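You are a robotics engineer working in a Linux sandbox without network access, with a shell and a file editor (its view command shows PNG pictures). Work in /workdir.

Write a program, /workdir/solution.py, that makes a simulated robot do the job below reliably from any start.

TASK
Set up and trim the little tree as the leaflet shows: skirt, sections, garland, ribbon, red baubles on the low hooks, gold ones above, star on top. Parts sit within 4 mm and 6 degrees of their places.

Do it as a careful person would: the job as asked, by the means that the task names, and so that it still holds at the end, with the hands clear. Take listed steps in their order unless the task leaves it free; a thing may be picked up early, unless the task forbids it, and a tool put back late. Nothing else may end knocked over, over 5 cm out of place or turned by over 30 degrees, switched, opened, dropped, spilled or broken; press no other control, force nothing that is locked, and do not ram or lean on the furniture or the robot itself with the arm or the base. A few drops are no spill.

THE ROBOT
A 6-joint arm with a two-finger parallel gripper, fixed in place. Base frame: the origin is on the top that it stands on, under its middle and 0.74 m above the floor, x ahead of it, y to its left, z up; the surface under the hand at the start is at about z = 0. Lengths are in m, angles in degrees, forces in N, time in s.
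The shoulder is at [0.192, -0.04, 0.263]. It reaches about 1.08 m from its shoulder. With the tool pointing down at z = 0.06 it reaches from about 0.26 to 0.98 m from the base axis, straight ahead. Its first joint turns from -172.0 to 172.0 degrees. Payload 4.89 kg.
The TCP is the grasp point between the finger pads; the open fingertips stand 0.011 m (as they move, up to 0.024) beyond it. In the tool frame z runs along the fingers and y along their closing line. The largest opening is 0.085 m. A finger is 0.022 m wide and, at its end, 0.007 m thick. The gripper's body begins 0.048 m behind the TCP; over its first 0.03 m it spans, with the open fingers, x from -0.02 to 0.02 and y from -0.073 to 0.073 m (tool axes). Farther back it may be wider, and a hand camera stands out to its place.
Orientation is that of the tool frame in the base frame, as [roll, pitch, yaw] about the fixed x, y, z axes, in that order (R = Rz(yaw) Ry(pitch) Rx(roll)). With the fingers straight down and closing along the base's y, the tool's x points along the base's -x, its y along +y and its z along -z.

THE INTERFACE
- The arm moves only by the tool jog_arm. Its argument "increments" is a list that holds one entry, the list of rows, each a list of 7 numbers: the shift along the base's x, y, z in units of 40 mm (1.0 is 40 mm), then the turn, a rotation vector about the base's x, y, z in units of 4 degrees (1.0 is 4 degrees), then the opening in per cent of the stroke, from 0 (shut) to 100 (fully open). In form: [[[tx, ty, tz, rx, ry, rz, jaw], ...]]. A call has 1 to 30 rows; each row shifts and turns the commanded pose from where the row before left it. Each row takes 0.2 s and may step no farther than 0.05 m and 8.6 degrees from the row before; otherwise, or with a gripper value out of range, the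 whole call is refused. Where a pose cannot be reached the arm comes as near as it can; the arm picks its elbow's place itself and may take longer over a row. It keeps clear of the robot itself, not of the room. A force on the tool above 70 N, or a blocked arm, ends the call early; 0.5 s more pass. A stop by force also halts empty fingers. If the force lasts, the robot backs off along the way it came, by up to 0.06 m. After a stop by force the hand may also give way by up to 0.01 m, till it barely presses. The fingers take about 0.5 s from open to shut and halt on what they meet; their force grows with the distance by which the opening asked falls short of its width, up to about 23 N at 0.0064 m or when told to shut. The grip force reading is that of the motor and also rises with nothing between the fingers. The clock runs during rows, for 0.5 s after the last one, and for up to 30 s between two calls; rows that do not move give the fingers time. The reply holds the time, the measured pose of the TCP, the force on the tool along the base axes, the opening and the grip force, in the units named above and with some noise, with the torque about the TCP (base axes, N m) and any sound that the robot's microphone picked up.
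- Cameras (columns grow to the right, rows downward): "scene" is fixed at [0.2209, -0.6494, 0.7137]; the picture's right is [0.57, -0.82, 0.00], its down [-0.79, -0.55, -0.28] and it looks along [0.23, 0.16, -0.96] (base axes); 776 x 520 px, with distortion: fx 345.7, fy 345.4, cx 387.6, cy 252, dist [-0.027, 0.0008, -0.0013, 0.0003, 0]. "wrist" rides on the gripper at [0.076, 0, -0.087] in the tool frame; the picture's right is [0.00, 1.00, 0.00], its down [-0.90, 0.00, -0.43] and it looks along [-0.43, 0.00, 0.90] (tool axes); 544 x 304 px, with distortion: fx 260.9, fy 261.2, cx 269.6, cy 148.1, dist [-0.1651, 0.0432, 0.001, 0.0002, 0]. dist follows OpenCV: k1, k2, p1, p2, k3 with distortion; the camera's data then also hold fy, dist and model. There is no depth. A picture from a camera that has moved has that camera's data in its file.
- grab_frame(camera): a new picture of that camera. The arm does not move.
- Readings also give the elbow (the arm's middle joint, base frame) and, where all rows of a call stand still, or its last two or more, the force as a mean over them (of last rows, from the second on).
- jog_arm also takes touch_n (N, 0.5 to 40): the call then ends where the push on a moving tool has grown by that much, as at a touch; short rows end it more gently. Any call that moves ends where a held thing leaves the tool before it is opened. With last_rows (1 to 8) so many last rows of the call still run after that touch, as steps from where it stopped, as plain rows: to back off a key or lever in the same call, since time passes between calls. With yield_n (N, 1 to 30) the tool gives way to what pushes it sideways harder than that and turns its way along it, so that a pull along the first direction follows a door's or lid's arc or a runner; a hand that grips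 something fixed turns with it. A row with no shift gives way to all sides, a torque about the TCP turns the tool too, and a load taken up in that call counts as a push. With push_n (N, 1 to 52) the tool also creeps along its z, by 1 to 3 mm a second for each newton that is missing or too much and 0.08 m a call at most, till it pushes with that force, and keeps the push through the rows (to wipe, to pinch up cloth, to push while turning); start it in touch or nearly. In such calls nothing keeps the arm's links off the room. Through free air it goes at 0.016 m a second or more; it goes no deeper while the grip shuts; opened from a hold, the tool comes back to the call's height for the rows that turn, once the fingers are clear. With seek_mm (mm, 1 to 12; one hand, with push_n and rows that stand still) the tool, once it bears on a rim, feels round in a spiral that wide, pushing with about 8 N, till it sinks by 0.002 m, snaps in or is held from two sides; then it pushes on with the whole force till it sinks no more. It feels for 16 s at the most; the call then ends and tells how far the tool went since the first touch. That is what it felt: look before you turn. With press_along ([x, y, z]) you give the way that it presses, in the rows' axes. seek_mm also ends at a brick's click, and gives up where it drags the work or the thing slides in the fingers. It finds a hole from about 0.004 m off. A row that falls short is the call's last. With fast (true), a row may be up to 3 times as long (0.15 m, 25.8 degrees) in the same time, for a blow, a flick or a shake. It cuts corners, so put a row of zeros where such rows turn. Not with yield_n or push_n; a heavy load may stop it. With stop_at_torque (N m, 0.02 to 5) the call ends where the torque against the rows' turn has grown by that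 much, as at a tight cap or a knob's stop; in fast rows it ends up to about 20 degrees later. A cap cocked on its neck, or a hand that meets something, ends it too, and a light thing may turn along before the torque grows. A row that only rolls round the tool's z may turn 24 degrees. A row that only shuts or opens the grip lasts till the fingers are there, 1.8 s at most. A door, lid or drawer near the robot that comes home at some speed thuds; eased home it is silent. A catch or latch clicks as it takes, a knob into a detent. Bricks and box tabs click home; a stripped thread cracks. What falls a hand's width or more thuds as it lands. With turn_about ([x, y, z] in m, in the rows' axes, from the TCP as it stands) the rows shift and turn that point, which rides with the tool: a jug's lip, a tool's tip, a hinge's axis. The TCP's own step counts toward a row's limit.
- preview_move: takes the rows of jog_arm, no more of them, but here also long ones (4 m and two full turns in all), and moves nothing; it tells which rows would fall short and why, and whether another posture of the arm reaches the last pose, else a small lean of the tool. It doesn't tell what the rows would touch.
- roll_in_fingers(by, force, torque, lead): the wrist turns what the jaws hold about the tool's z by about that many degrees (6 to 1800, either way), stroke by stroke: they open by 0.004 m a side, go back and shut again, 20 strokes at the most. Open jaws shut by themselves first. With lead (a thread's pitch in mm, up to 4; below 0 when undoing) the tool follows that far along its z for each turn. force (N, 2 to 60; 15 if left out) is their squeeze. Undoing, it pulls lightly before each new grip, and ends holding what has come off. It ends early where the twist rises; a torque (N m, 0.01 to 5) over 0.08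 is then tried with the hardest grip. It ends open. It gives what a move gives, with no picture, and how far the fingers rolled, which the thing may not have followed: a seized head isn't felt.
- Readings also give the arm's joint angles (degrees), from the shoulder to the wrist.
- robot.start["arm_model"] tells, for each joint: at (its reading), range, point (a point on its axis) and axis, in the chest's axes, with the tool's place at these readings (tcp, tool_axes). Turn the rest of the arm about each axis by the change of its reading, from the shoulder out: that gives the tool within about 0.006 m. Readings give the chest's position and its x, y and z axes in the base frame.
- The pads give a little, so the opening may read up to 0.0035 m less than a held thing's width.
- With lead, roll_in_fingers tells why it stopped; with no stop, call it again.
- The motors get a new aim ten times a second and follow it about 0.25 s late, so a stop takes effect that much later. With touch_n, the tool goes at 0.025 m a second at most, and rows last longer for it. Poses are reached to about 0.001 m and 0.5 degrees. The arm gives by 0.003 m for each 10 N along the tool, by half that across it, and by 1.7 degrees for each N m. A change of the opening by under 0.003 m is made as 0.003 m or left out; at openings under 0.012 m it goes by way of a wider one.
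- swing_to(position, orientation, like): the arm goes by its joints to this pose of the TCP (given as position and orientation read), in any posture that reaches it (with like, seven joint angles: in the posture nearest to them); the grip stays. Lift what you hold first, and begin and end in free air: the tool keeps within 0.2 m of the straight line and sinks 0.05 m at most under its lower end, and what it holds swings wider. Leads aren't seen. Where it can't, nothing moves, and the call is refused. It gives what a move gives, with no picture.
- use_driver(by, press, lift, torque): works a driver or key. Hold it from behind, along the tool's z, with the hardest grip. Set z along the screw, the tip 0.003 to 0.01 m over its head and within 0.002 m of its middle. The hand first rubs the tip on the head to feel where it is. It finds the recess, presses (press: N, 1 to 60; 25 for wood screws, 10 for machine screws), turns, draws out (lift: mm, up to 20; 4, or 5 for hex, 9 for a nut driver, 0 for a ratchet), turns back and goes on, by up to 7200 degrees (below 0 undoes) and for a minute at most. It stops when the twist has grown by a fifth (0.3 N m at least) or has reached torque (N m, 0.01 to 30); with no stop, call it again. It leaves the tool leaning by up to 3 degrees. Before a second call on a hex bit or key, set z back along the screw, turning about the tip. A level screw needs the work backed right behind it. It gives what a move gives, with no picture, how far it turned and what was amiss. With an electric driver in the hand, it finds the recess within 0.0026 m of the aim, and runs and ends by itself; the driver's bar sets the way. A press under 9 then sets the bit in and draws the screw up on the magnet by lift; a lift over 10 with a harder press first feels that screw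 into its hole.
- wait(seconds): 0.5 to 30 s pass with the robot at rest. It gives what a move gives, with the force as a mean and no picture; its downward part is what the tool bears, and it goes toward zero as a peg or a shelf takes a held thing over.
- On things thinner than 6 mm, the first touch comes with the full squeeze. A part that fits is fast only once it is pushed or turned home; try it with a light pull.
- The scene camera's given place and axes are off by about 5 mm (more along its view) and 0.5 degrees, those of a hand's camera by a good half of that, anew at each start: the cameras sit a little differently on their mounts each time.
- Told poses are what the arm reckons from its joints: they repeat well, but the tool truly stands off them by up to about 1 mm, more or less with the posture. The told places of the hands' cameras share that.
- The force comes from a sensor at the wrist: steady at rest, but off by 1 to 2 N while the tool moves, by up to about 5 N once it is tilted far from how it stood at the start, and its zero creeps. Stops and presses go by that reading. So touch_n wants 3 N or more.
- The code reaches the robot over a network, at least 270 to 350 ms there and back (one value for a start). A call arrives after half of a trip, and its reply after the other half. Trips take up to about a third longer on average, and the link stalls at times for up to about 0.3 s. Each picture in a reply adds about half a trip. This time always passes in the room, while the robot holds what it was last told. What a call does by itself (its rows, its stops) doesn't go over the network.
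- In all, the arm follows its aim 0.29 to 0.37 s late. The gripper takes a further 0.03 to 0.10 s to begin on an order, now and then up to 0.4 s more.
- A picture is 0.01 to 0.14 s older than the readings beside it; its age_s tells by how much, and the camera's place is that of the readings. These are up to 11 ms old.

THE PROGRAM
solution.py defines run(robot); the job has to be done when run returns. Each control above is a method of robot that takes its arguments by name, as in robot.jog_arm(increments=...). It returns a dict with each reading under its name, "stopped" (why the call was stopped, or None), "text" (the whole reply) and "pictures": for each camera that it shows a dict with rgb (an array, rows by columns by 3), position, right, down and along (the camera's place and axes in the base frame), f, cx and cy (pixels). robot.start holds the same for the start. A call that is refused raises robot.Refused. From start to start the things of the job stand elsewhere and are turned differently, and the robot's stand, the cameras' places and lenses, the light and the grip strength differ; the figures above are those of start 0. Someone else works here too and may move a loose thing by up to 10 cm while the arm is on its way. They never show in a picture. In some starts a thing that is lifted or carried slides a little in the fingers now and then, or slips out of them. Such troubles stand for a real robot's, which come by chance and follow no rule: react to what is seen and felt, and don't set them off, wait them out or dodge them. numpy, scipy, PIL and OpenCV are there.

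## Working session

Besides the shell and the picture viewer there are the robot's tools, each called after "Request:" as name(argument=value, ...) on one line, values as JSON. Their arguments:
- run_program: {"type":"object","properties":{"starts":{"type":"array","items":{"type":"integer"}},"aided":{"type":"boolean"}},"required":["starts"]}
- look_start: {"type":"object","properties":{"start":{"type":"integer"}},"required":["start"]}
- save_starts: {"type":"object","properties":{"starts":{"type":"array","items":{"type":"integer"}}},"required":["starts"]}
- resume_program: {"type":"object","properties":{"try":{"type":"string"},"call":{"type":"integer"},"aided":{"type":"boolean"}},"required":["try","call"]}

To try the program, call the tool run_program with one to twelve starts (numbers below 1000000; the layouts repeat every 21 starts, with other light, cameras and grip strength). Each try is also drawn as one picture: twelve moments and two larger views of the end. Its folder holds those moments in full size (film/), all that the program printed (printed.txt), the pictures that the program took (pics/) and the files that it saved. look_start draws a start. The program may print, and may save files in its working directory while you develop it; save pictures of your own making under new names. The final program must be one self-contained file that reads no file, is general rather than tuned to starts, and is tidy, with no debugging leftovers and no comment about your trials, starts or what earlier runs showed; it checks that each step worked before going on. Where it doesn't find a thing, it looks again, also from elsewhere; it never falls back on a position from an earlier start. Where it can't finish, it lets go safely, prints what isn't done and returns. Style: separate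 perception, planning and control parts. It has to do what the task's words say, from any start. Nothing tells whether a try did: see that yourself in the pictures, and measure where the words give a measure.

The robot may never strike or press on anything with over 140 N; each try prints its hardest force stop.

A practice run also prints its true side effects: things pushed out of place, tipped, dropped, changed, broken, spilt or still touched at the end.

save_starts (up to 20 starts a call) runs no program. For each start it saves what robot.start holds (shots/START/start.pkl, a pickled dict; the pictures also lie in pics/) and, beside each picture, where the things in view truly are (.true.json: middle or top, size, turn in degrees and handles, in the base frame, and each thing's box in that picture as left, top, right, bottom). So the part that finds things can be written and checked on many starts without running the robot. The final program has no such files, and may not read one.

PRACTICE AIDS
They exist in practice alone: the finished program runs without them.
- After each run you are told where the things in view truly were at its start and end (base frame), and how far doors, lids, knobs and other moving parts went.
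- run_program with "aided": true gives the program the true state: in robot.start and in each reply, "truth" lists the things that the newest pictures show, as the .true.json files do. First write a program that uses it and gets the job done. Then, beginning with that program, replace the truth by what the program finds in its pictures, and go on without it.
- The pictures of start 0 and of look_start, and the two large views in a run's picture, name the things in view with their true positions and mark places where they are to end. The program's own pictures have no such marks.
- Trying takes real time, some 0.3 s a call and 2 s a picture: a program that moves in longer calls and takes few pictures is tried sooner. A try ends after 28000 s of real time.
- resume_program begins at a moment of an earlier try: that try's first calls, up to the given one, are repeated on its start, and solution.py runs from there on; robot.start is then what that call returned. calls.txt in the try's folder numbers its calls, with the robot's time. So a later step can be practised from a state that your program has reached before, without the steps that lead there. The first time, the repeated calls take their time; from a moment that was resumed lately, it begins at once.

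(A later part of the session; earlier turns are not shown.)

```bash
cd /workdir && cat src/30_plan.py src/35_grips.py
```

```text
# ======================================================================================
# Planning
# ======================================================================================

def solve_arm(p, R):
    """Joint angles and link points for many hand poses; NaN where a pose is out of reach."""
    z = R[:, :, 2]
    wrist = p - TOOL_LENGTH * z
    w = wrist - SHOULDER
    with np.errstate(invalid="ignore"):
        q1 = np.arctan2(w[:, 1], w[:, 0]) - np.arcsin(WRIST_OFFSET / np.hypot(w[:, 0], w[:, 1]))
        out, side = heading(np.degrees(q1)), heading(np.degrees(q1) + 90)
        q5 = np.arccos(np.sum(z * side, 1))
        slope = np.arctan2(np.sum(z * out, 1), z[:, 2]) % (2 * np.pi) - np.pi / 2
        link = np.sin(slope)[:, None] * out + np.cos(slope)[:, None] * UP
        reach, rise = np.sum((w - WRIST_LINK * link) * out, 1), (w - WRIST_LINK * link)[:, 2]
        q3 = np.arccos((reach ** 2 + rise ** 2 - UPPER_ARM ** 2 - FOREARM ** 2) / (2 * UPPER_ARM * FOREARM))
    q2 = np.arctan2(reach, rise) - np.arctan2(FOREARM * np.sin(q3), UPPER_ARM + FOREARM * np.cos(q3))
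    q6 = np.arctan2(np.sum(np.cross(-link, R[:, :, 0]) * z, 1), np.sum(-link * R[:, :, 0], 1))
    angles = np.degrees(np.stack([q1, q2, q3, q2 + q3 - slope + np.pi / 2, q5, q6], 1))
    elbow = SHOULDER + UPPER_ARM * (np.sin(q2)[:, None] * out + np.cos(q2)[:, None] * UP)
    return angles, (wrist, link, side, elbow)


def arm_spheres(wrist, link, side, elbow):
    """Spheres (poses, spheres, 4) round the wrist links, and round the forearm and upper arm."""
    def chain(a, b, r0, r1, n):
        t = np.linspace(0, 1, n)[None, :, None]
        return np.concatenate([a[:, None] * (1 - t) + b[:, None] * t,
                               np.broadcast_to(r0 + (r1 - r0) * t, (len(a), n, 1))], 2)
    knee = wrist - WRIST_LINK * link
    near = [chain(wrist, knee - 0.02 * link, 0.044, 0.044, 4), chain(knee, knee - 0.15 * side, 0.044, 0.044, 5)]
    far = [chain(knee - 0.127 * side, elbow, 0.042, 0.052, 11),
           chain(elbow + 0.14 * side, SHOULDER + 0.14 * side, 0.062, 0.066, 9)]
    return np.concatenate(near, 1), np.concatenate(far, 1)


def hand_spheres(gap):
    """Spheres in the tool frame round the fingers, and round the rest of the hand."""
    g, tip = gap / 2, fingertip(gap)
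    fingers, body = [], []
    for s in (-1, 1):
        for x in (-1, 1):
            fingers += [(0.0078 * x, s * (g + 0.0035), tip - 0.003 - 0.009 * k, 0.0036) for k in range(4)]
            fingers += [(0.004 * x, s * (g + 0.008), tip - back, 0.0047) for back in (0.012, 0.022, 0.032)]
            fingers += [(0.011 * x, s * (g + 0.008), tip - 0.046, 0.0085),
                        (0.005 * x, s * (g + 0.024), tip - 0.048, 0.008)]
        joint, driver = np.array([g + 0.024, tip - 0.048]), np.array([0.061, -0.072 - 0.25 * g])
        for t in (0.33, 0.67, 1.0):
            y, z = joint + t * (driver - joint)
            body.append((0, s * y, z, 0.012))
        body += [(0, s * 0.018, -0.07, 0.022), (0, s * 0.018, -0.09, 0.025),
                 (-0.042, s * 0.008, -0.094, 0.016), (-0.042, s * 0.008, -0.11, 0.016)]
    body += [(0, 0, -z, 0.04) for z in np.arange(0.13, 0.28, 0.028)]
    body += [(0.082, 0, -0.099, 0.021), (0.055, 0, -0.115, 0.014)]
    return np.array(fingers), np.array(body)


def part_spheres(kind):
    """Spheres in a part's own frame that cover it while it is carried."""
    shape, spheres = KINDS[kind], []
    for r0, z0, r1, z1, thick in shape.outline:
        for t in (0.0, 0.5, 1.0):
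            r, z = r0 + t * (r1 - r0), z0 + t * (z1 - z0)
            spheres += [(*(r * heading(a) + z * UP), thick) for a in np.linspace(0, 360, 1 + int(r * 200), False)]
    return np.array(spheres + part_extras(kind))


@cache
def part_extras(kind):
    """Spheres round those features of a part that are not round about its axis."""
    shape = KINDS[kind]
    if shape.hook:
        wire = ((shape.hook - 0.008, 0.008), (shape.hook, HOOK_NOTCH_Z), (shape.hook + 0.011, 0.011))
        return [(*(r * heading(a) + z * UP), 0.003) for a in (0, 90, 180, 270) for r, z in wire]
    if kind in BAUBLES:
        return [(LOOP_RADIUS * np.cos(a), 0, LOOP_Z + LOOP_RADIUS * np.sin(a), 0.002) for a in np.arange(8) * np.pi / 4]
    if kind == "star":
        return [(r * np.sin(a), 0, STAR_CENTRE + r * np.cos(a), thick)
                for a in np.arange(5) * 2 * np.pi / 5 for r, thick in ((0.028, 0.002), (0.017, 0.005))]
    return []


class Obstacles:
    """Distances, up to FAR, from spheres to the table, the robot's stand, the leaflet, the tray and the parts."""
    FAR = 0.05

    def __init__(self, parts, tray=None, leaflet=None, ground=0.0):
        self.ground = ground
        self.boxes = [(upright([0.015, -0.04, 0.083]), np.array([0.141, 0.176, 0.023]))]
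        if tray is not None:
            self.boxes.append((tray.raised(TRAY_HALF[2]), TRAY_HALF))
        if leaflet is not None:
            sheet = leaflet @ Frame(np.zeros(3), turn([0, -LEAFLET_LEAN, 0])) @ upright([-0.02, 0, LEAFLET_HEIGHT / 2])
            self.boxes.append((sheet, np.array([0.025, LEAFLET_WIDTH / 2 + 0.015, LEAFLET_HEIGHT / 2 + 0.003])))
        self.posts = [(-0.09, -0.168, 0.026)]
        self.parts = [part for part in parts if part.frame is not None]

    def clearance(self, spheres):
        """Least distance for each pose, given spheres as (poses, spheres, 4)."""
        points, radii = spheres[..., :3].reshape(-1, 3), spheres[..., 3].ravel()
        best = points[:, 2].copy()
        for frame, half in self.boxes:
            d = np.abs((points - frame.p) @ frame.R) - half
            outside = np.maximum(d, 0)
            best = np.minimum(best, np.sqrt(np.einsum("ij,ij->i", outside, outside)) + np.minimum(d.max(1), 0))
        for x, y, radius in self.posts:
            best = np.minimum(best, np.hypot(points[:, 0] - x, points[:, 1] - y) - radius)
        room = np.minimum((best - radii).reshape(spheres.shape[:2]).min(1), self.FAR)
        return np.minimum.reduce([room] + [part_clearance(part, spheres) for part in self.parts])


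def part_clearance(part, spheres):
    """Least distance from one part for each pose, given spheres as (poses, spheres, 4)."""
    strokes, extras = np.array(part.shape.outline), np.array(part_extras(part.kind)).reshape(-1, 4)
    size = max(np.hypot(strokes[:, 0:4:2], strokes[:, 1:4:2]).max(), np.linalg.norm(extras[:, :3], axis=1).max(initial=0))
    offsets = spheres[..., :3] - part.frame.p
    near = np.einsum("nki,nki->nk", offsets, offsets) < (size + spheres[..., 3] + Obstacles.FAR) ** 2
    local = offsets[near] @ part.frame.R
    r, z = np.hypot(local[:, 0], local[:, 1]), local[:, 2]
    best = (pair_distances(local, extras[:, :3]) - extras[:, 3]).min(1, initial=1.0)
    for r0, z0, r1, z1, thick in strokes:
        dr, dz = r1 - r0, z1 - z0
        t = np.clip(((r - r0) * dr + (z - z0) * dz) / (dr * dr + dz * dz + 1e-12), 0, 1)
        best = np.minimum(best, np.hypot(r - r0 - t * dr, z - z0 - t * dz) - thick)
    distances = np.full(near.shape, Obstacles.FAR)
    distances[near] = best - spheres[..., 3][near]
    return distances.min(1)


def pair_distances(a, b):
    squares = np.sum(a * a, -1)[..., :, None] + np.sum(b * b, -1)[..., None, :] - 2 * a @ np.swapaxes(b, -1, -2)
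    return np.sqrt(np.maximum(squares, 0))


def stacked(poses):
    return np.array([f.p for f in poses]), np.array([f.R for f in poses])


def placed_spheres(spheres, p, R):
    centres = spheres[:, :3] @ np.swapaxes(R, 1, 2) + p[:, None]
    return np.concatenate([centres, np.broadcast_to(spheres[:, 3:], (len(p), len(spheres), 1))], 2)


def clearances(poses, gap, obstacles, load=None):
    """For each hand pose the least distance of robot and load from everything; -1 if out of reach."""
    p, R = stacked(poses)
    angles, links = solve_arm(p, R)
    good = np.all((angles > JOINT_LOW) & (angles < JOINT_HIGH), 1)
    result = np.full(len(poses), -1.0)
    if not good.any():
        return result
    p, R = p[good], R[good]
    near, far = arm_spheres(*(link[good] for link in links))
    tips, body = hand_spheres(gap)
    hand = placed_spheres(np.vstack([body, tips] + ([] if load is None else [load])), p, R)
    column = np.broadcast_to([[*SHOULDER[:2], z, 0.075] for z in (0.12, 0.17, 0.22, 0.28)], (len(p), 4, 4))
    own = np.concatenate([far, column], 1)
    bulk = np.delete(hand, np.s_[len(body):len(body) + len(tips)], 1)
    to_self = pair_distances(bulk[..., :3], own[..., :3]) - bulk[..., 3:] - own[:, None, :, 3]
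    arm_margin = 0.01
    result[good] = np.minimum.reduce([obstacles.clearance(hand), (hand[..., 2] - hand[..., 3]).min(1) - obstacles.ground,
                                      obstacles.clearance(np.concatenate([near, far], 1)) - arm_margin,
                                      to_self.min((1, 2)) - arm_margin])
    return result


def straight(a, b, step=0.01, angle=3.0):
    """Poses along the straight way from a (left out) to b."""
    spin_by = Rotation.from_matrix(b.R @ a.R.T).as_rotvec(degrees=True)
    n = int(np.ceil(max(np.linalg.norm(b.p - a.p) / step, np.linalg.norm(spin_by) / angle, 1)))
    t = np.arange(1, n + 1)[:, None] / n
    return [Frame(p, R @ a.R) for p, R in zip(a.p + t * (b.p - a.p), turn(t * spin_by))]


def polar(pose):
    """A hand pose as radius, azimuth, height, yaw from the azimuth, lean and roll."""
    yaw, lean, roll = hand_angles(pose)
    wrist = pose.p - TOOL_LENGTH * pose.R[:, 2] - SHOULDER
    forbidden = bearing(wrist) - np.degrees(np.arcsin(min(1, WRIST_OFFSET / np.hypot(*wrist[:2]))))
    azimuth = bearing(pose.p - SHOULDER)
    return np.array([np.hypot(*(pose.p - SHOULDER)[:2]), azimuth, pose.p[2],
                     (yaw - forbidden) % 360 + forbidden - azimuth, lean, roll])


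def polar_way(nodes):
    steps = []
    for a, b in zip(nodes, nodes[1:]):
        d = np.abs(b - a)
        length = np.linalg.norm([d[0], np.radians(d[1]) * max(a[0], b[0]), d[2]])
        n = int(np.ceil(max(length / 0.012, (d[1] + d[3]) / 6, d[4] / 5, d[5] / 5)))
        steps += [a + (b - a) * k / n for k in range(1, n + 1)]
    radius, azimuth, z, yaw, lean, roll = np.array(steps or nodes).T
    points = SHOULDER * [1, 1, 0] + radius[:, None] * heading(azimuth) + z[:, None] * UP
    return [Frame(p, R) for p, R in zip(points, hand_turns(azimuth + yaw, lean, roll))]


def candidate_ways(start, goal):
    """Nodes of ways from start to goal, the shortest first. They rise, swing wide or sidestep at their ends."""
    a, b = polar(start), polar(goal)
    heights = [0.0] + [z for z in np.arange(0.08, 0.56, 0.04) if z > min(a[2], b[2])]
    rng = np.random.default_rng(0)

    def nodes(first, last, height, radius):
        over = [first.copy(), first.copy(), last.copy(), last.copy()]
        for k, node in enumerate(over):
            node[2] = max(node[2], height)
            if radius and k in (1, 2):
                node[0] = radius
        return np.array([a, first, *over, last, b])

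    def sidestep(pose):
        if rng.random() < 0.5:
            return polar(pose.backed(rng.choice([0.0, 0.0, 0.03, 0.06, 0.1])))
        return polar(pose.shifted(rng.uniform(0.02, 0.09) * heading(rng.uniform(0, 360)) + rng.uniform(0, 0.02) * UP))

    def length(way):
        return np.linalg.norm(np.diff(way, axis=0)[:, :3] * [1, np.radians(a[0] + b[0]) / 2, 1], axis=1).sum()

    ways = [nodes(a, b, height, radius) for height in heights for radius in (0, 0.55)]
    ways += [nodes(sidestep(start), sidestep(goal), rng.choice(heights), rng.choice([0, 0, 0, 0.35, 0.42, 0.55, 0.7]))
             for _ in range(400)]
    return sorted(ways, key=length)


def plan_way(start, goal, gap, obstacles, load=None):
    """A clear way for the hand, going over or round things where it must; None if there is none."""
    ends = clearances([start, goal], gap, obstacles, load)

    def lack(way):
        """By how much the way comes too near to things; it may be as near as its ends are, close to them."""
        points = np.array([pose.p for pose in way])
        wanted = np.minimum(*[max(room, -0.01) - 0.002 + 0.12 * np.linalg.norm(points - end.p, axis=1)
                              for room, end in zip(ends, (start, goal))])
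        room = clearances(way, gap, obstacles, load)
        short = np.minimum(wanted, 0.025) - room
        return np.inf if np.any((short > 0) & (room < 0)) else short.max()

    best, least = None, np.inf
    for nodes in candidate_ways(start, goal):
        way = polar_way(nodes)[:-1] + [goal]
        angles, _ = solve_arm(*stacked([start] + way))
        if not np.all(np.abs(np.diff(angles, axis=0)) < 25) or lack(way[::4]) >= least:
            continue
        short = lack(way)
        if short <= 0:
            return way
        if short < least:
            best, least = way, short
    return best


def viewing_poses(target, distance, obstacles, yaws, leans):
    """Clear hand poses from which the camera sees the target above the fingers."""
    sight = CAMERA_AT + distance * turn([0, 6, 0]) @ CAMERA_LOOKS
    poses = [hand_pose(target, yaw, lean) for yaw in yaws for lean in leans]
    poses = [pose.shifted(-pose.R @ sight) for pose in poses]
    return [pose for pose, room in zip(poses, clearances(poses, STROKE, obstacles)) if room > 0.015]


def effort(a, b):
    """Roughly how far the hand has to go between two poses, in metres."""
    d = polar(b) - polar(a)
    return float(np.linalg.norm(b.p - a.p) + 0.002 * (abs(d[1] + d[3]) + abs(d[4]) + abs(d[5])))


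@dataclass(frozen=True)
class Grip:
    hand: Frame        # the hand in the frame of the resting part
    held: Frame        # the part in the frame of the hand, once lifted
    width: float
    opening: float     # before the grip
    release: float     # opening that lets it go
    cost: float


def pinch(point, yaw, lean, width, depth=0.0):
    """The hand with its fingertips this deep past a point."""
    return hand_pose(point, yaw, lean).backed(fingertip(width) - depth)


@cache
def grips_for(kind):
    """The ways to take a part that stands upright."""
    grips, around = [], np.arange(0.0, 360.0, 15.0)

    def add(hand, width, opening, release, cost, settled=Frame(np.zeros(3))):
        grips.append(Grip(hand, hand.inverse() @ settled, width, opening, release, cost))

    def dip(lean):
        return 0.011 * abs(np.sin(np.radians(lean)))

    if kind == "skirt" or kind in SECTIONS:
        lowest, width, leans = {"skirt": (0.029, 0.033, (0, 15, -15)), "large": (0.056, 0.019, (0, 15, 25, 35, -20)),
                                "middle": (0.050, 0.019, (0, 15, 25, -20)), "small": (0.076, 0.010, (0, 20, -20))}[kind]
        for lean in leans:
            for yaw in around:
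                add(pinch((lowest + dip(lean)) * UP, yaw, lean, width), width, width + 0.024, width + 0.018,
                    0.006 * abs(lean) + 0.1 * (lean < 0))
    elif kind in RINGS:
        radius, width, slope = (0.065, 0.010, 0.0) if kind == "garland" else (0.047, 0.003, RIBBON_SLOPE)
        for lean in (0, -15, 15, -25, 25, -35, 35, -45, 45):
            for yaw in around:
                point = radius * heading(yaw) + (0.002 if kind == "garland" else 0.004) * UP
                hinge = radius * heading(yaw) + 0.009 * UP
                settled = upright(hinge) @ Frame(np.zeros(3), turn(slope * heading(yaw + 90))) @ upright(-hinge)
                for side in (90, -90):
                    add(pinch(point + dip(lean) * UP, yaw + side, lean, width), width, width + 0.02, width + 0.011,
                        (0.03 if kind == "garland" else 0.004) * abs(lean), settled)
    elif kind in BAUBLES:
        for lean in (26, 33, 41, 49, -26, -33, -41, -49, -57, -65):
            for askew in (0, -15, 15, -30, 30, -45, 45):
                for side in (90, -90):
                    add(pinch(BALL_RADIUS * UP, side + askew, lean, 0.028, 0.005), 0.028, 0.0345, 0.037,
                        0.01 * abs(askew) + 0.3 * (lean < 0) + 0.004 * abs(abs(lean) - 35))
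    else:
        for lean in (0, 15, 30, 45, -15, -30, -45, -60):
            for yaw in (0, 180):
                add(pinch((0.006 + dip(lean)) * UP, yaw, lean, 0.018), 0.018, 0.034, 0.03, 0.004 * abs(lean - 20))
        for lean in (-65, -75):
            for yaw in (90, -90):
                add(pinch(0.0125 * UP, yaw, lean, 0.018, 0.003), 0.018, 0.028, 0.026, 1.0)
    return grips


def hook_notch(section, k):
    """The notch of a section's hook, and the level direction in which the hook points."""
    return section.frame(section.shape.hook * heading(90 * k) + HOOK_NOTCH_Z * UP), heading(section.frame.yaw + 90 * k)


def hanging_entries(section, k):
    """Ways of a bauble on to a hook: its loop goes over the tip, inwards, and down into the notch."""
    notch, out = hook_notch(section, k)
    tip = notch + HOOK_TIP_OUT * out + (HOOK_TIP_Z - HOOK_NOTCH_Z) * UP
    centres = [tip + 0.018 * out, tip + 0.002 * out, notch + 0.001 * UP, notch - 0.007 * UP]
    return [[upright(c - LOOP_Z * UP, bearing(out) + side) for c in centres] for side in (90, -90)]


def stacking_entries(kind, tree):
    """Ways of a part down the tree's axis, one for each turn that it may have there."""
    shape = KINDS[kind]
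    above, rest = (0.075, 0.005) if kind in RINGS else (shape.sleeve + (0.035 if kind == "skirt" else 0.012), 0.0)
    yaws = np.arange(0, 360, min(shape.period, 90) or 15)
    return [[tree @ upright((shape.seat + z) * UP, yaw) for z in (above, (above + rest) / 2, rest)] for yaw in yaws]


APPROACH = 0.045


def risk(room):
    """What a clearance costs: nothing when it is ample, without limit when things overlap."""
    return np.where(room < -0.003, np.inf, 2 * np.exp(-np.maximum(room, -0.003) / 0.004) + np.exp(-np.abs(room) / 0.02))


def leaving_poses(kind, hand):
    """The way on which the hand takes a part from where it rests."""
    if kind in BAUBLES:
        return [hand.raised(0.009), hand.raised(0.009).backed(0.025)]
    return [hand.raised(0.008), hand.raised(0.03 if kind == "star" else 0.02)]


def placing_poses(entry, held):
    """The hand's way in with a part, and its way out again."""
    hands = [frame @ held.inverse() for frame in entry]
    return hands + [hands[-1].backed(APPROACH / 2), hands[-1].backed(APPROACH)]


def rooms(groups, gap, obstacles, spots=(), loads=None):
    """The least clearance in each of several equally long groups of hand poses.

    Column 0 is that from the obstacles; one more column follows for each of the parts in spots.
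    """
    poses = [pose for group in groups for pose in group]
    columns = [clearances(poses, gap, obstacles)]
    if spots:
        hand = placed_spheres(np.vstack(hand_spheres(gap)), *stacked(poses))
        columns += [part_clearance(spot, hand) for spot in spots]
    least = np.stack(columns, 1).reshape(len(groups), -1, len(columns)).min(1)
    if loads is not None:
        least = np.minimum(least, np.stack([obstacles.clearance(loads)] + [part_clearance(s, loads) for s in spots], 1))
    return least


def taking_rooms(part, grips, obstacles, spots=()):
    hands = [part.frame @ grip.hand for grip in grips]
    groups = [[hand.backed(APPROACH), hand.backed(APPROACH / 2), hand] + leaving_poses(part.kind, hand) for hand in hands]
    loads = placed_spheres(part_spheres(part.kind), *stacked([g[-1] @ grip.held for g, grip in zip(groups, grips)]))
    return rooms(groups, grips[0].opening, obstacles, spots, loads)


def placing_costs(entries, held, release, obstacles):
    return risk(rooms([placing_poses(entry, held) for entry in entries], release, obstacles)[:, 0])


def rank_grips(part, entries, obstacles, count=6):
    """The best grips for a part: the hand is clear both where it takes it and where it sets it."""
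    grips = grips_for(part.kind)
    costs = risk(taking_rooms(part, grips, obstacles)[:, 0]) + [grip.cost for grip in grips]
    ranked = []
    for k in np.argsort(costs):
        if np.isinf(costs[k]) or (len(ranked) >= count and costs[k] > ranked[count - 1][0]):
            break
        cost = costs[k] + placing_costs(entries, grips[k].held, grips[k].release, obstacles).min()
        if np.isfinite(cost):
            ranked = sorted(ranked + [(cost, grips[k])], key=lambda item: item[0])
    return [grip for _, grip in ranked[:count]]


def plan_hanging(baubles, section, hooks, obstacles):
    """The cost and the best order of (bauble, hook) pairs. The obstacles leave these baubles out."""
    grips = grips_for(baubles[0].kind)
    entries = [hanging_entries(section, k) for k in hooks]
    spots = baubles + [Part("", baubles[0].kind, pair[0][-1]) for pair in entries]
    taking = [taking_rooms(bauble, grips, obstacles, spots) for bauble in baubles]
    hanging = [rooms([placing_poses(pair[int(grip.hand.R[1, 2] < 0)], grip.held)[::2] for grip in grips],
                     grips[0].release, obstacles, spots) for pair in entries]
    own = np.array([grip.cost for grip in grips])

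    @cache
    def best(left, free):
        if not left or not free:
            return 0.0, ()
        options = []
        for b in left:
            present = [0] + [1 + k for k in left - {b}] + [1 + len(baubles) + k for k in range(len(hooks)) if k not in free]
            for h in free:
                cost = np.min(own + risk(taking[b][:, present].min(1)) + risk(hanging[h][:, present].min(1)))
                later, order = best(left - {b}, free - {h})
                options.append((1.001 * min(cost, 50.0) + later, ((b, h),) + order))
        return min(options)

    cost, order = best(frozenset(range(len(baubles))), frozenset(range(len(hooks))))
    return cost, [(baubles[b], hooks[h]) for b, h in order]


def trimming_cost(tree, parts, tray, leaflet):
    """How hard it will be to hang all baubles on the tree if it stands and is turned like this."""
    built = {kind: Part(kind, kind, tree.raised(KINDS[kind].seat)) for kind in ("skirt",) + SECTIONS + RINGS}
    total = 0.0
    for kind, waiting in (("red", ("gold", "star")), ("gold", ("star",))):
        others = list(built.values()) + [part for part in parts if part.kind in waiting]
        if kind == "gold":
            others += [Part("", "red", hanging_entries(built["large"], k)[0][-1]) for k in range(4)]
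        baubles = [part for part in parts if part.kind == kind and part.frame is not None]
        if baubles:
            total += plan_hanging(baubles, built[TIER[kind]], range(4), Obstacles(others, tray, leaflet))[0]
    return total
```

```bash
cd /workdir && cat dev/a2.py
```

```text
import pickle
_log=open('log.txt','w')
def print(*a): _log.write(' '.join(map(str,a))+'\n'); _log.flush()
np.set_printoptions(precision=4,suppress=True,linewidth=220)
ZC={'large':0.0465,'middle':0.0435,'small':0.0495,'garland':0.005,'red':0.028,'gold':0.028}
class Dev:
    def __init__(s, robot):
        s.arm = Arm(robot); s.n = 0; s.ground=0.25
        s.parts = {}; s.leaflet = None; s.tray = None; s.last=[]; s.held=None
        s.update(robot.start['truth'])
    def things(s):
        for t in s.last:
            ks = [k for k in KINDS if k in t['name'].split()]
            if ks: yield ks[0], t
    def update(s, T):
        s.last=T or []
        for k,t in s.things():
            if k in BAUBLES: continue
            f=upright(np.array(t['centre']) - ZC.get(k, t['size'][2]/2) * UP, t['yaw'])
            p=s.parts.setdefault(k, Part(k, k))
            if p.frame is not None and p is not s.held and np.linalg.norm(p.frame.p-f.p)>0.004: print('   !! MOVED',k,p.frame.p,f.p,t['yaw'],t['tilt'],'t',s.arm.reading['t'])
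            if p is not s.held: p.frame=f
        if s.tray is None and 'star' in s.parts:
            f = s.parts['star'].frame; s.tray = upright(f.p - f.R @ TRAY_STAR, f.yaw)
            for k in BAUBLES:
                for j, seat in enumerate(TRAY_SEATS[k]): s.parts[f'{k}{j+1}'] = Part(f'{k}{j+1}', k, s.tray @ upright(seat))
        for k,t in s.things():
            if k in BAUBLES and s.tray is not None:
                c=np.array(t['centre'])-0.028*UP; B=[p for p in s.parts.values() if p.kind==k and p is not s.held]
                p=min(B,key=lambda p:np.linalg.norm(p.frame.p-c)); d=np.linalg.norm(p.frame.p-c)
                if d<0.015 and not p.fitted:
                    if d>0.003 or t['tilt']>3: print('   !! NUDGED',p.name,round(d,4),t['tilt'])
                    p.frame=upright(c,t['yaw'])
    def snap(s, tag, held=None):
        r = s.arm.robot.grab_frame(camera='wrist'); d = dict(r['pictures']['wrist']); l = s.arm.reading
        d.update(truth=r.get('truth'), tcp=l['position'], ori=l['orientation'], gap=l['finger_gap'], held=None if held is None else (held.p,held.R),
                 parts={n:(p.kind,p.frame.p,p.frame.R,p.fitted) for n,p in s.parts.items()})
        s.n += 1; pickle.dump(d, open(f'p{s.n:03d}_{tag}.pkl', 'wb')); s.update(r.get('truth'))
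    def show(s, tag, part, frame):
        c=frame(ZC.get(part.kind,{'skirt':0.022,'ribbon':0.009,'star':0.039}.get(part.kind))*UP)
        T=sorted([t for k,t in s.things() if k==part.kind],key=lambda t:np.linalg.norm(t['centre']-c))
        if not T: print('  ',tag,'unseen'); return
        t=T[0]; print('  ',tag,'off',np.round(1000*(t['centre']-c)),'yaw',round(wrap(t['yaw']-frame.yaw,part.shape.period or 360)),'tilt',t['tilt'],'exp',round(frame.tilt),'gap',s.arm.gap)
        return t
    def say(s, tag):
        l = s.arm.reading
        print('  ',tag, 't', l['t'], l['position'], 'F', l['wrist_force'], 'gap', l['finger_gap'], [x[:60] for x in l['text'].split('\n')[9:] if 'chest' not in x and 'joints allow' not in x])
    def obs(s, *skip):
        return Obstacles([p for p in s.parts.values() if p not in skip], s.tray, s.leaflet, s.ground)
    def travel(s, goal, load=None):
        way = plan_way(s.arm.pose, goal, max(s.arm.gap,s.arm.opening), s.obs(s.held), load)
        if way is None: raise Failure('no way')
        if not s.arm.follow(way): s.say('!! STOPPED'); s.snap('stopped'); raise Failure('stopped')
        if np.linalg.norm(s.arm.pose.p - goal.p) > 0.0015: s.say('!! short '+str(s.arm.pose.p - goal.p)); s.arm.reckon(); s.arm.move(goal)
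        s.arm.reckon()
    def view(s, tag, target, distance, yaw, lean):
        P=viewing_poses(np.array(target), distance, s.obs(), yaw+np.arange(-180,180,15), np.arange(-30,41,10))
        if not P: print('!! no view',tag); return
        g=min(P,key=lambda f:abs(wrap(f.yaw-yaw))+2*abs(hand_angles(f)[1]-lean)); s.travel(g); s.snap(tag)

def load_of(kind, in_hand):
    sp = part_spheres(kind); sp[:, :3] = in_hand(sp[:, :3]); return sp

def survey(d):
    arm=d.arm
    arm.move(arm.pose.raised(max(0,0.37-arm.pose.p[2])),0.04)
    for y in (-0.8,-0.45,-0.1): d.view('survey',[0.33,y,0],0.48,180,-10)
    for y in (-0.55,-0.75): d.view('leaflet',[0.05,y,0.08],0.5,0,15)
    d.ground=0; d.leaflet=upright([0.12,-0.72,0])
    st=d.parts['stand'].frame.p
    for yaw in (0,90,180,-120): d.view('calib',st,0.25,yaw,0)

def fit(d,part,E):
    for k in range(3):
        try: return fit1(d,part,E)
        except Failure as e:
            arm=d.arm; print('   !! RETRY',e); d.held=None; arm.reckon(); arm.grip(0.04); arm.move(arm.pose.raised(0.03)); at=arm.pose.p*[1,1,0]
            d.view('lost',at,0.42,arm.pose.yaw,-10)
            print('   ',[(t['centre'],t['yaw'],t['tilt']) for kk,t in d.things() if kk==part.kind])
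            T=[t for kk,t in d.things() if kk==part.kind]
            if part.kind in BAUBLES or not T or (T[0]['tilt']>3 and not (part.kind=='garland' and T[0]['tilt']>177)): raise
    raise Failure('gave up')
def fit1(d,part,E):
    arm=d.arm; print(part.name,'t',arm.reading['t'])
    for attempt in range(3):
        G=rank_grips(part,E,d.obs(part))
        if not G: raise Failure('no grip')
        f0=part.frame
        for g in G:
            hand=part.frame@g.hand
            way=plan_way(arm.pose,hand.backed(APPROACH),g.opening,d.obs())
            if way is None: print('   no way'); continue
            sub=[way[int(i)] for i in np.linspace(0,len(way)-1,20)]
            if arm.can_follow(sub+[hand.backed(0.02),hand]+leaving_poses(part.kind,hand)): break
            print('   preview refused',np.round(hand_angles(hand)))
        print('   grip',np.round(hand_angles(hand)),np.round(hand_angles(g.hand)))
        arm.opening=g.opening
        far=hand.backed(0.11)
        if clearances([far],g.opening,d.obs())[0]>0.005: d.travel(far); d.snap(part.name+'_far')
        if np.linalg.norm(part.frame.p-f0.p)>0.004: continue
        d.travel(hand.backed(APPROACH)); d.snap(part.name+'_pre')
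        if np.linalg.norm(part.frame.p-f0.p)<0.004: break
    hand=part.frame@g.hand
    arm.move(hand.backed(0.02))
    if arm.feel(hand,5): d.say('!! touch on approach')
    arm.grip(0); d.held=part; held=g.held
    if not arm.follow(leaving_poses(part.kind,hand),0.01): d.say('!! stopped lifting')
    arm.reckon(); d.snap(part.name+'_held',held); d.show('held',part,arm.pose@held)
    if arm.gap<0.5*g.width: d.say('!! empty'); raise Failure('empty')
    costs=placing_costs(E,held,g.release,d.obs(part))+[0.1*effort(arm.pose,e[0]@held.inverse()) for e in E]
    e=E[int(np.argmin(costs))]; H=[f@held.inverse() for f in e]
    d.travel(H[0],load_of(part.kind,held)); d.snap(part.name+'_over',held); d.show('over',part,arm.pose@held)
    if part.kind in BAUBLES:
        arm.follow(H[1:],0.004); d.say('threaded'); d.snap(part.name+'_low',held); d.show('low',part,arm.pose@held)
    elif part.kind in RINGS:
        arm.move(H[-1].raised(0.01),0.01); hit=arm.feel(H[-1],4); d.say('low'); d.snap(part.name+'_low',held); d.show('low',part,arm.pose@held)
    else:
        arm.move(H[-1].raised(part.shape.sleeve+0.004),0.005); hit=arm.feel(H[-1].raised(-0.006),6); d.say(f'seat {arm.pose.p[2]-H[-1].p[2]:.4f}')
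    arm.grip(g.release); arm.move(arm.aim.backed(APPROACH),0.008); arm.reckon()
    part.frame=e[-1].raised(-0.005 if part.kind in RINGS else 0); part.fitted=True
    d.snap(part.name+'_done'); d.held=None; d.show('done',part,part.frame)

def run(robot):
    d = Dev(robot); arm = d.arm; P = d.parts
    try:
        survey(d)
        C={y:trimming_cost(upright(P['stand'].frame.p*[1,1,0],y),P.values(),d.tray,d.leaflet) for y in np.arange(0,90,10.)}
        yaw=min(C,key=C.get); print('yaw',yaw)
        free={'red':[0,1,2,3],'gold':[0,1,2,3]}
        for nm in ['skirt','large','garland','middle','ribbon','small']+['red']*4+['gold']*4+['star']:
            tree=upright(P['stand'].frame.p*[1,1,0],yaw)
            if nm in BAUBLES:
                sec=Part('',TIER[nm],tree.raised(KINDS[TIER[nm]].seat))
                B=[p for p in P.values() if p.kind==nm and not p.fitted]
                p,k=plan_hanging(B,sec,free[nm],d.obs(*B))[1][0]; free[nm].remove(k)
                fit(d,p,hanging_entries(sec,k))
            else: fit(d,P[nm],stacking_entries(nm,tree))
            if nm in ('skirt','large','garland','middle','ribbon','small'): d.view(nm+'_check',P[nm].frame.p,0.27,arm.pose.yaw,10)
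        for y in (0,120): d.view('end',tree.p+0.13*UP,0.36,y,20)
    except Failure as e:
        print('FAILED',e); d.held=None; arm.reckon(); arm.move(arm.pose.raised(0.03)); d.view('fail',arm.pose.p*[1,1,0],0.4,arm.pose.yaw,-10)
```

```bash
cd /workdir && cat dev/pl.py dev/lib.py dev/geo.py dev/t_meas.py dev/t.py dev/t2.py dev/sheet.py dev/t_plan.py; ls runs runs/013_start0 | head -120
```

```text
exec(open('/workdir/dev/lib.py').read())
import sys,time
sys.path.insert(0,'/workdir/dev')
import sheet as _sh
RUNS=['011_start1','013_start0','013_start4','013_start13','013_start14']
def files(run,pat): return sorted(glob.glob(f'/workdir/runs/{run}/p*{pat}*.pkl'))
def mkview(f,cam):
    d=pickle.load(open(f,'rb'))
    hand=Frame(np.array(d['tcp']),Rotation.from_euler('xyz',d['ori'],degrees=True).as_matrix())
    v=View(d,hand,d['gap'],cam); v.name=f.split('/')[-1][:-4]; v.gap=d['gap']
    v.parts={n:Part(n,k,Frame(p,R),ft) for n,(k,p,R,ft) in d.get('parts',{}).items()}
    v.held=None if d.get('held') is None else Frame(*d['held'])
    v.truth=d.get('truth') or []
    return v
def draw(v,items,scale=2,mask=False,gamma=0.8):
    im=(255*(v.data['rgb'][:,:,::-1]/255.)**gamma).astype(np.uint8)
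    if mask: im[np.isnan(v.cues[0])]=im[np.isnan(v.cues[0])]//2+np.array([100,0,100],np.uint8)
    im=cv2.resize(im,None,fx=scale,fy=scale,interpolation=cv2.INTER_CUBIC)
    for o,f in items:
        g=v.eye.inverse()@f; _,px,_=v.contour(o,g.p,g.R)
        for u in px:
            if np.all(np.abs(u)<2000): cv2.circle(im,tuple(int(round(c*16)) for c in (u+0.5)*scale-0.5),14,(255,255,0),-1,cv2.LINE_AA,4)
    cv2.putText(im,v.name,(4,14),0,0.5,(255,0,255),1)
    return im
def show(ims,cols=3,out='/workdir/view/a.png'): _sh.sheet(ims,out,cols,1.0)
MOUNTS=pickle.load(open('/workdir/dev/mounts.pkl','rb'))
_cams={}
def camera(run):
    if run not in _cams:
        c=_cams[run]=Camera(nudge(MOUNTS[run][0])); mkview(files(run,'002')[0],c)
    return _cams[run]
def views(run,*pats): return [mkview(f,camera(run)) for p in pats for f in files(run,p)]
def rectify(v,frame,ex,ey,o,xr,yr,res=0.0004,gamma=0.7,grid=0.02,zf=None):
    xs=np.arange(xr[0],xr[1],res); ys=np.arange(yr[1],yr[0],-res)
    X=np.asarray(o)+xs[None,:,None]*np.asarray(ex)+ys[:,None,None]*np.asarray(ey)
    if zf: X[...,2]=zf(np.hypot(X[...,0],X[...,1]))
    uv=v.pixels((v.eye.inverse()@frame)(X)).astype(np.float32)
    im=cv2.remap(v.data['rgb'][:,:,::-1].copy(),uv[...,0],uv[...,1],cv2.INTER_CUBIC)
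    im=(255*(im/255.)**gamma).astype(np.uint8); ov=im.copy()
    for x in np.arange(np.ceil(xr[0]/grid)*grid,xr[1],grid):
        c=int(round((x-xr[0])/res)); cv2.line(ov,(c,0),(c,im.shape[0]),(255,255,0),1)
        for i in (im,ov): cv2.putText(i,f'{x*1000:.0f}',(c+2,12),0,0.35,(255,0,0),1)
    for y in np.arange(np.ceil(yr[0]/grid)*grid,yr[1],grid):
        r=int(round((yr[1]-y)/res)); cv2.line(ov,(0,r),(im.shape[1],r),(255,255,0),1)
        for i in (im,ov): cv2.putText(i,f'{y*1000:.0f}',(2,r-2),0,0.35,(0,0,255),1)
    return cv2.addWeighted(im,0.75,ov,0.25,0)
import glob
_src=''.join(open(f).read() for f in sorted(glob.glob('/workdir/src/*.py')))
exec(compile(_src,'/workdir/dev/_all.py','exec'))
open('/workdir/dev/_all.py','w').write(_src)
np.set_printoptions(precision=4,suppress=True,linewidth=200)
import json,pickle
def truth_parts(T):
    P={}; n={'red':0,'gold':0}
    for t in T:
        nm=t['name']
        if 'holder' in nm: continue
        k=[k for k in ('stand','skirt','large','middle','small','garland','ribbon','star','red','gold') if k in nm.split()][0]
        c=np.array(t['centre']); kind=k
        z={'large':0.0465,'middle':0.0435,'small':0.0495,'garland':0.005}.get(k,t['size'][2]/2)
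        if k in n: n[k]+=1; k=k+' '+str(n[k])
        P[k]=Part(k,kind,upright(c-z*UP,t['yaw']))
    return P
def layout(i):
    T=json.load(open(f'/workdir/shots/{i}/pics/000_scene.true.json'))['things']
    P=truth_parts(T); s=P['star'].frame
    tray=upright(s.p-s.R@TRAY_STAR,s.yaw)
    P={k:v for k,v in P.items() if v.kind not in BAUBLES}
    for kind in BAUBLES:
        for j,seat in enumerate(TRAY_SEATS[kind]):
            nm=f'{kind} {j+1}'; P[nm]=Part(nm,kind,tray@upright(seat))
    return P,tray
exec(open('/workdir/dev/pl.py').read())
def fitpose(vs,o,f,doubt,reach=4):
    x,c=adjust([(v,o) for v in vs],lambda x:[v.eye.inverse()@f@nudge(x) for v in vs],np.array(doubt),reach)
    return f@nudge(x),x,None,c
FLAT=[0.004,0.004,1e-5,1e-3,1e-3,3]
def learn(build,g0,data,doubt=FLAT,rounds=3,extra=None,step=1.5):
    g=np.array(g0,float)
    for it in range(rounds):
        o=build(g*1e-3); o=o if extra is None else o+extra
        F=[fitpose(vs,o,f,doubt)[0] for vs,f in data]
        def cost(g):
            o=build(g*1e-3); t=0;n=0
            for (vs,_),f in zip(data,F):
                for v in vs:
                    h=v.eye.inverse()@f; _,px,out=v.contour(o,h.p,h.R); c=v.contrast(o,px,out,1.5)
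                    t+=np.nansum(np.tanh(c/0.25)); n+=np.isfinite(c).sum()
            return -t/n
        r=optimize.minimize(cost,g,method='Nelder-Mead',options=dict(initial_simplex=np.vstack([g,g+step*np.eye(len(g))]),xatol=0.05,fatol=1e-4,maxfev=300))
        g=r.x
    print(np.round(g,1),'%.3f'%r.fun); return g
exec(open('/workdir/dev/geo.py').read())
import re
ZC={'large':0.0465,'middle':0.0435,'small':0.0495,'garland':0.005,'red':0.028,'gold':0.028,'skirt':0.022,'ribbon':0.009,'star':0.039}
kinds=sys.argv[1].split(','); phases=sys.argv[2].split(',')
ims=[]
for kind in kinds:
  for ph in phases:
    rows=[]
    for run in RUNS:
        for v in views(run,f'_{kind}*_{ph}'):
            nm=v.name.split('_')[1]; p=v.parts[nm]
            if ph in ('held','over','low'):
                held=v.held if ph=='held' else measure_held(views(run,f'_{nm}_held')[-1],kind,v.held).frame; fx=measure_held(v,kind,held); fx=replace(fx,frame=v.hand@fx.frame)
            elif ph in ('far','pre'):
                guess=p.frame@nudge([0.002,-0.001,0,0,0,1.5]); fx=measure([v],outline_of(kind),guess,doubts(3,3,0,0,0,3*bool(p.shape.period)))
            elif kind in BAUBLES: fx=measure_hanging(v,kind,p.frame.shifted(MOUNTS[run][1]).raised(0.003))
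            else:
                guess=p.frame; fx=measure([v],outline_of(kind),guess,doubts(3,3,1,4,4,3*bool(p.shape.period)) if kind in RINGS else doubts(1.5,1.5,1,5,5,5) if kind in BAUBLES else doubts(1.5,1.5,1,1,1,3*bool(p.shape.period)),guess.raised(0.054) if kind in BAUBLES else None)
            c=fx.frame(ZC[kind]*UP)
            T=sorted([t for t in v.truth if kind in t['name'].split()],key=lambda t:np.linalg.norm(t['centre']-c))
            if not T or np.linalg.norm(T[0]['centre']-c)>0.03: rows.append(f'unseen {fx.share:.2f}/{fx.sought:.0f}'); continue
            t=T[0]; e=(c-t['centre']-MOUNTS[run][1])*1000
            rows.append('%.0f %.0f %.0f y%.0f t%.0f/%.0f %.2f/%.0f'%(*e,wrap(fx.frame.yaw-t['yaw'],p.shape.period or 1e-9),fx.frame.tilt,t['tilt'],fx.share,fx.sought))
            if np.linalg.norm(e)>2.7 or fx.share<0.25: ims.append(draw(v,[(outline_of(kind),fx.frame)],1.1))
    print(kind,ph,' | '.join(rows).replace('-0 ','0 '))
if ims: show(ims[:12])
exec(open('/workdir/dev/geo.py').read())
for run in RUNS:
    for v in views(run,'red?_done','gold?_done'):
        nm=v.name.split('_')[1]; p=v.parts[nm]; kind=p.kind
        t=sorted([t for t in v.truth if kind in t['name'].split()],key=lambda t:np.linalg.norm(t['centre']-p.frame.p))[0]
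        sec=[t for t in v.truth if TIER[kind] in t['name']]
        dy=wrap(sec[0]['yaw']-p.frame.yaw,90) if sec else 0
        c=v.parts['stand'].frame.p*[1,1,0]; g=(upright(c,dy)@upright(-c)@p.frame).shifted(MOUNTS[run][1]).raised(-0.001)
        fx=measure_hanging(v,kind,g); d=g.inverse()@fx.frame
        lo=views(run,f'_{nm}_low')[-1]; h=measure_held(views(run,f'_{nm}_held')[-1],kind,lo.held).frame; h2=measure_held(lo,kind,h).frame
        tops=[g.inverse()(lo.hand@x@upright([0,0,0.055]))() if 0 else g.inverse()((lo.hand@x)([0,0,0.055]))*1000 for x in (h,h2)]
        print(run[4:],nm,'lean %.0f'%hand_angles(v.hand)[1],'true',t['tilt'],'lat %.1f'%np.degrees(d.R[0,2]),'%.2f'%fx.share,np.round(d([0,0,0.014])*1000-[0,0,14],1),'top at release',np.round(tops[0],1),np.round(tops[1],1))
exec(open('/workdir/dev/pl.py').read())
ims=[]
def best(k,pats,n,c,axis=1,skip=2):
  C=[]
  for run in RUNS:
    for v in views(run,*pats):
        p=v.parts[k]
        if p.fitted: continue
        g=p.frame.shifted(MOUNTS[run][1]); q=g(c); d=q-v.eye.p; px=v.pixels(v.eye.inverse()(q))
        if 50<px[0]<494 and 30<px[1]<230 and np.isfinite(v.cues[0,int(px[1]),int(px[0])]) and v.eye.inverse()(q)[2]>0:
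            C.append((abs(unit(d)@g.R[:,axis])/np.linalg.norm(d),v,g))
  C.sort(key=lambda c:-c[0]); return C[:n*skip:skip]
for s,v,g in best('star',['gold?_pre','gold?_far','red?_pre','ribbon_far','ribbon_pre'],3,[0,0,0.04]):
    ims.append(rectify(v,g,[1,0,0],[0,0,1],[0,0,0],(-0.04,0.04),(-0.012,0.085),0.00016,0.7,0.005))
for s,v,g in best('gold3',['gold?_pre','red?_pre'],3,[0,0,0.03]):
    ims.append(rectify(v,g,[1,0,0],[0,0,1],[0,0,0],(-0.025,0.025),(-0.005,0.06),0.0001,0.7,0.005))
show(ims)
import sys, pickle, cv2, numpy as np, glob
def load(f):
    return pickle.load(open(f,'rb'))['rgb'][:,:,::-1].copy() if f.endswith('pkl') else cv2.imread(f)
def sheet(files, out, cols=2, scale=1.5, flip=False, gamma=1.0, crop=None):
    ims=[]
    for f in files:
        im=load(f) if isinstance(f,str) else f
        if crop: im=im[crop[1]:crop[3],crop[0]:crop[2]]
        if flip: im=im[::-1,::-1]
        im=(255*(im/255.)**gamma).astype(np.uint8)
        im=cv2.resize(im,None,fx=scale,fy=scale,interpolation=cv2.INTER_CUBIC)
        if isinstance(f,str): cv2.putText(im,f.split('/')[-1][:-4],(4,14),0,0.5,(255,255,0),1)
        ims.append(im)
    h=max(i.shape[0] for i in ims); w=max(i.shape[1] for i in ims)
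    ims=[cv2.copyMakeBorder(i,0,h-i.shape[0],0,w-i.shape[1],0) for i in ims]
    while len(ims)%cols: ims.append(ims[0]*0)
    cv2.imwrite(out,np.vstack([np.hstack(ims[k:k+cols]) for k in range(0,len(ims),cols)]))
if __name__=='__main__':
    import argparse
    ap=argparse.ArgumentParser(); ap.add_argument('files',nargs='+'); ap.add_argument('-o',default='view/a.png'); ap.add_argument('-c',type=int,default=2); ap.add_argument('-s',type=float,default=1.5); ap.add_argument('-f',action='store_true'); ap.add_argument('-g',type=float,default=1.0); ap.add_argument('--crop',type=int,nargs=4)
    a=ap.parse_args(); sheet(a.files,a.o,a.c,a.s,a.f,a.g,a.crop)
exec(open('/workdir/dev/lib.py').read())
import time,sys
for i in map(int,sys.argv[1:]):
    t=time.time(); P,tray=layout(i); leaf=upright([0.11,-0.76,0])
    C={y:trimming_cost(upright(P['stand'].frame.p*[1,1,0],y),P.values(),tray,leaf) for y in np.arange(0,90,10.)}
    yaw=min(C,key=C.get); tree=upright(P['stand'].frame.p*[1,1,0],yaw)
    out=[f'{i} yaw {yaw} {np.round(list(C.values())).astype(int)} ({time.time()-t:.0f}s)']
    free={'red':[0,1,2,3],'gold':[0,1,2,3]}
    for nm in ['skirt','large','garland','middle','ribbon','small']+['red']*4+['gold']*4+['star']:
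        if nm in BAUBLES:
            B=[p for p in P.values() if p.kind==nm and not p.fitted]
            p,k=plan_hanging(B,P[TIER[nm]],free[nm],Obstacles([q for q in P.values() if q not in B],tray,leaf))[1][0]
            free[nm].remove(k); E=hanging_entries(P[TIER[nm]],k); tag=f'{p.name[0]}{p.name[-1]}>{k}'
        else: p=P[nm]; E=stacking_entries(p.kind,tree); tag=nm[:3]
        ob=Obstacles([q for q in P.values() if q is not p],tray,leaf)
        r=rank_grips(p,E,ob)
        if r:
            g=r[0]; h=p.frame@g.hand; a=taking_rooms(p,[g],ob)[0,0]; b=rooms([placing_poses(e,g.held) for e in E],g.release,ob).max()
            ang=hand_angles(g.hand if p.kind in BAUBLES+('star',) else h)
            if p.kind in BAUBLES+('star','ribbon'): out.append(f'{tag} {ang[0]:.0f}/{ang[1]:.0f} {a*1000:.0f},{b*1000:.0f}')
        else: out.append(tag+' NONE')
        p.frame=E[0][-1] if p.kind in BAUBLES else tree@upright(p.shape.seat*UP); p.fitted=True
    print('|'.join(out),f'{time.time()-t:.0f}s',flush=True)
runs:
002_start0
003_start0
004_start0
005_start0
006_start1
007_start1
008_start1
009_start1
010_start1
011_start1
012_start1
013_start0
013_start13
013_start14
013_start4

runs/013_start0:
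calls.txt
film
film.png
log.txt
p001_survey.pkl
p002_survey.pkl
p003_survey.pkl
p004_leaflet.pkl
p005_leaflet.pkl
p006_calib.pkl
p007_calib.pkl
p008_calib.pkl
p009_calib.pkl
p010_skirt_far.pkl
p011_skirt_pre.pkl
p012_skirt_held.pkl
p013_skirt_over.pkl
p014_skirt_done.pkl
p015_skirt_check.pkl
p016_large_far.pkl
p017_large_pre.pkl
p018_large_held.pkl
p019_stopped.pkl
p020_lost.pkl
p021_large_far.pkl
p022_large_pre.pkl
p023_large_held.pkl
p024_large_over.pkl
p025_large_done.pkl
p026_large_check.pkl
p027_garland_far.pkl
p028_garland_pre.pkl
p029_garland_held.pkl
p030_garland_over.pkl
p031_garland_low.pkl
p032_garland_done.pkl
p033_garland_check.pkl
p034_middle_far.pkl
p035_middle_pre.pkl
p036_middle_held.pkl
p037_middle_over.pkl
p038_middle_done.pkl
p039_middle_check.pkl
p040_ribbon_far.pkl
p041_ribbon_pre.pkl
p042_ribbon_held.pkl
p043_ribbon_over.pkl
p044_ribbon_low.pkl
p045_ribbon_done.pkl
p046_ribbon_check.pkl
p047_small_far.pkl
p048_small_pre.pkl
p049_small_held.pkl
p050_small_over.pkl
p051_small_done.pkl
p052_small_check.pkl
p053_red1_far.pkl
p054_red1_pre.pkl
p055_red1_held.pkl
p056_red1_over.pkl
p057_red1_low.pkl
p058_red1_done.pkl
p059_red2_far.pkl
p060_red2_pre.pkl
p061_red2_held.pkl
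p062_red2_over.pkl
p063_red2_low.pkl
p064_red2_done.pkl
p065_red3_far.pkl
p066_red3_pre.pkl
p067_red3_held.pkl
p068_red3_over.pkl
p069_red3_low.pkl
p070_red3_done.pkl
p071_red4_far.pkl
p072_red4_pre.pkl
p073_red4_held.pkl
p074_red4_over.pkl
p075_red4_low.pkl
p076_red4_done.pkl
p077_gold1_far.pkl
p078_gold1_pre.pkl
p079_gold1_held.pkl
p080_gold1_over.pkl
p081_gold1_low.pkl
p082_gold1_done.pkl
p083_gold2_far.pkl
p084_gold2_pre.pkl
p085_gold2_held.pkl
p086_gold2_over.pkl
p087_gold2_low.pkl
p088_gold2_done.pkl
p089_gold3_far.pkl
p090_gold3_pre.pkl
p091_gold3_held.pkl
p092_gold3_over.pkl
p093_gold3_low.pkl
p094_gold3_done.pkl
p095_gold4_far.pkl
p096_gold4_pre.pkl
p097_gold4_held.pkl
p098_gold4_over.pkl
```

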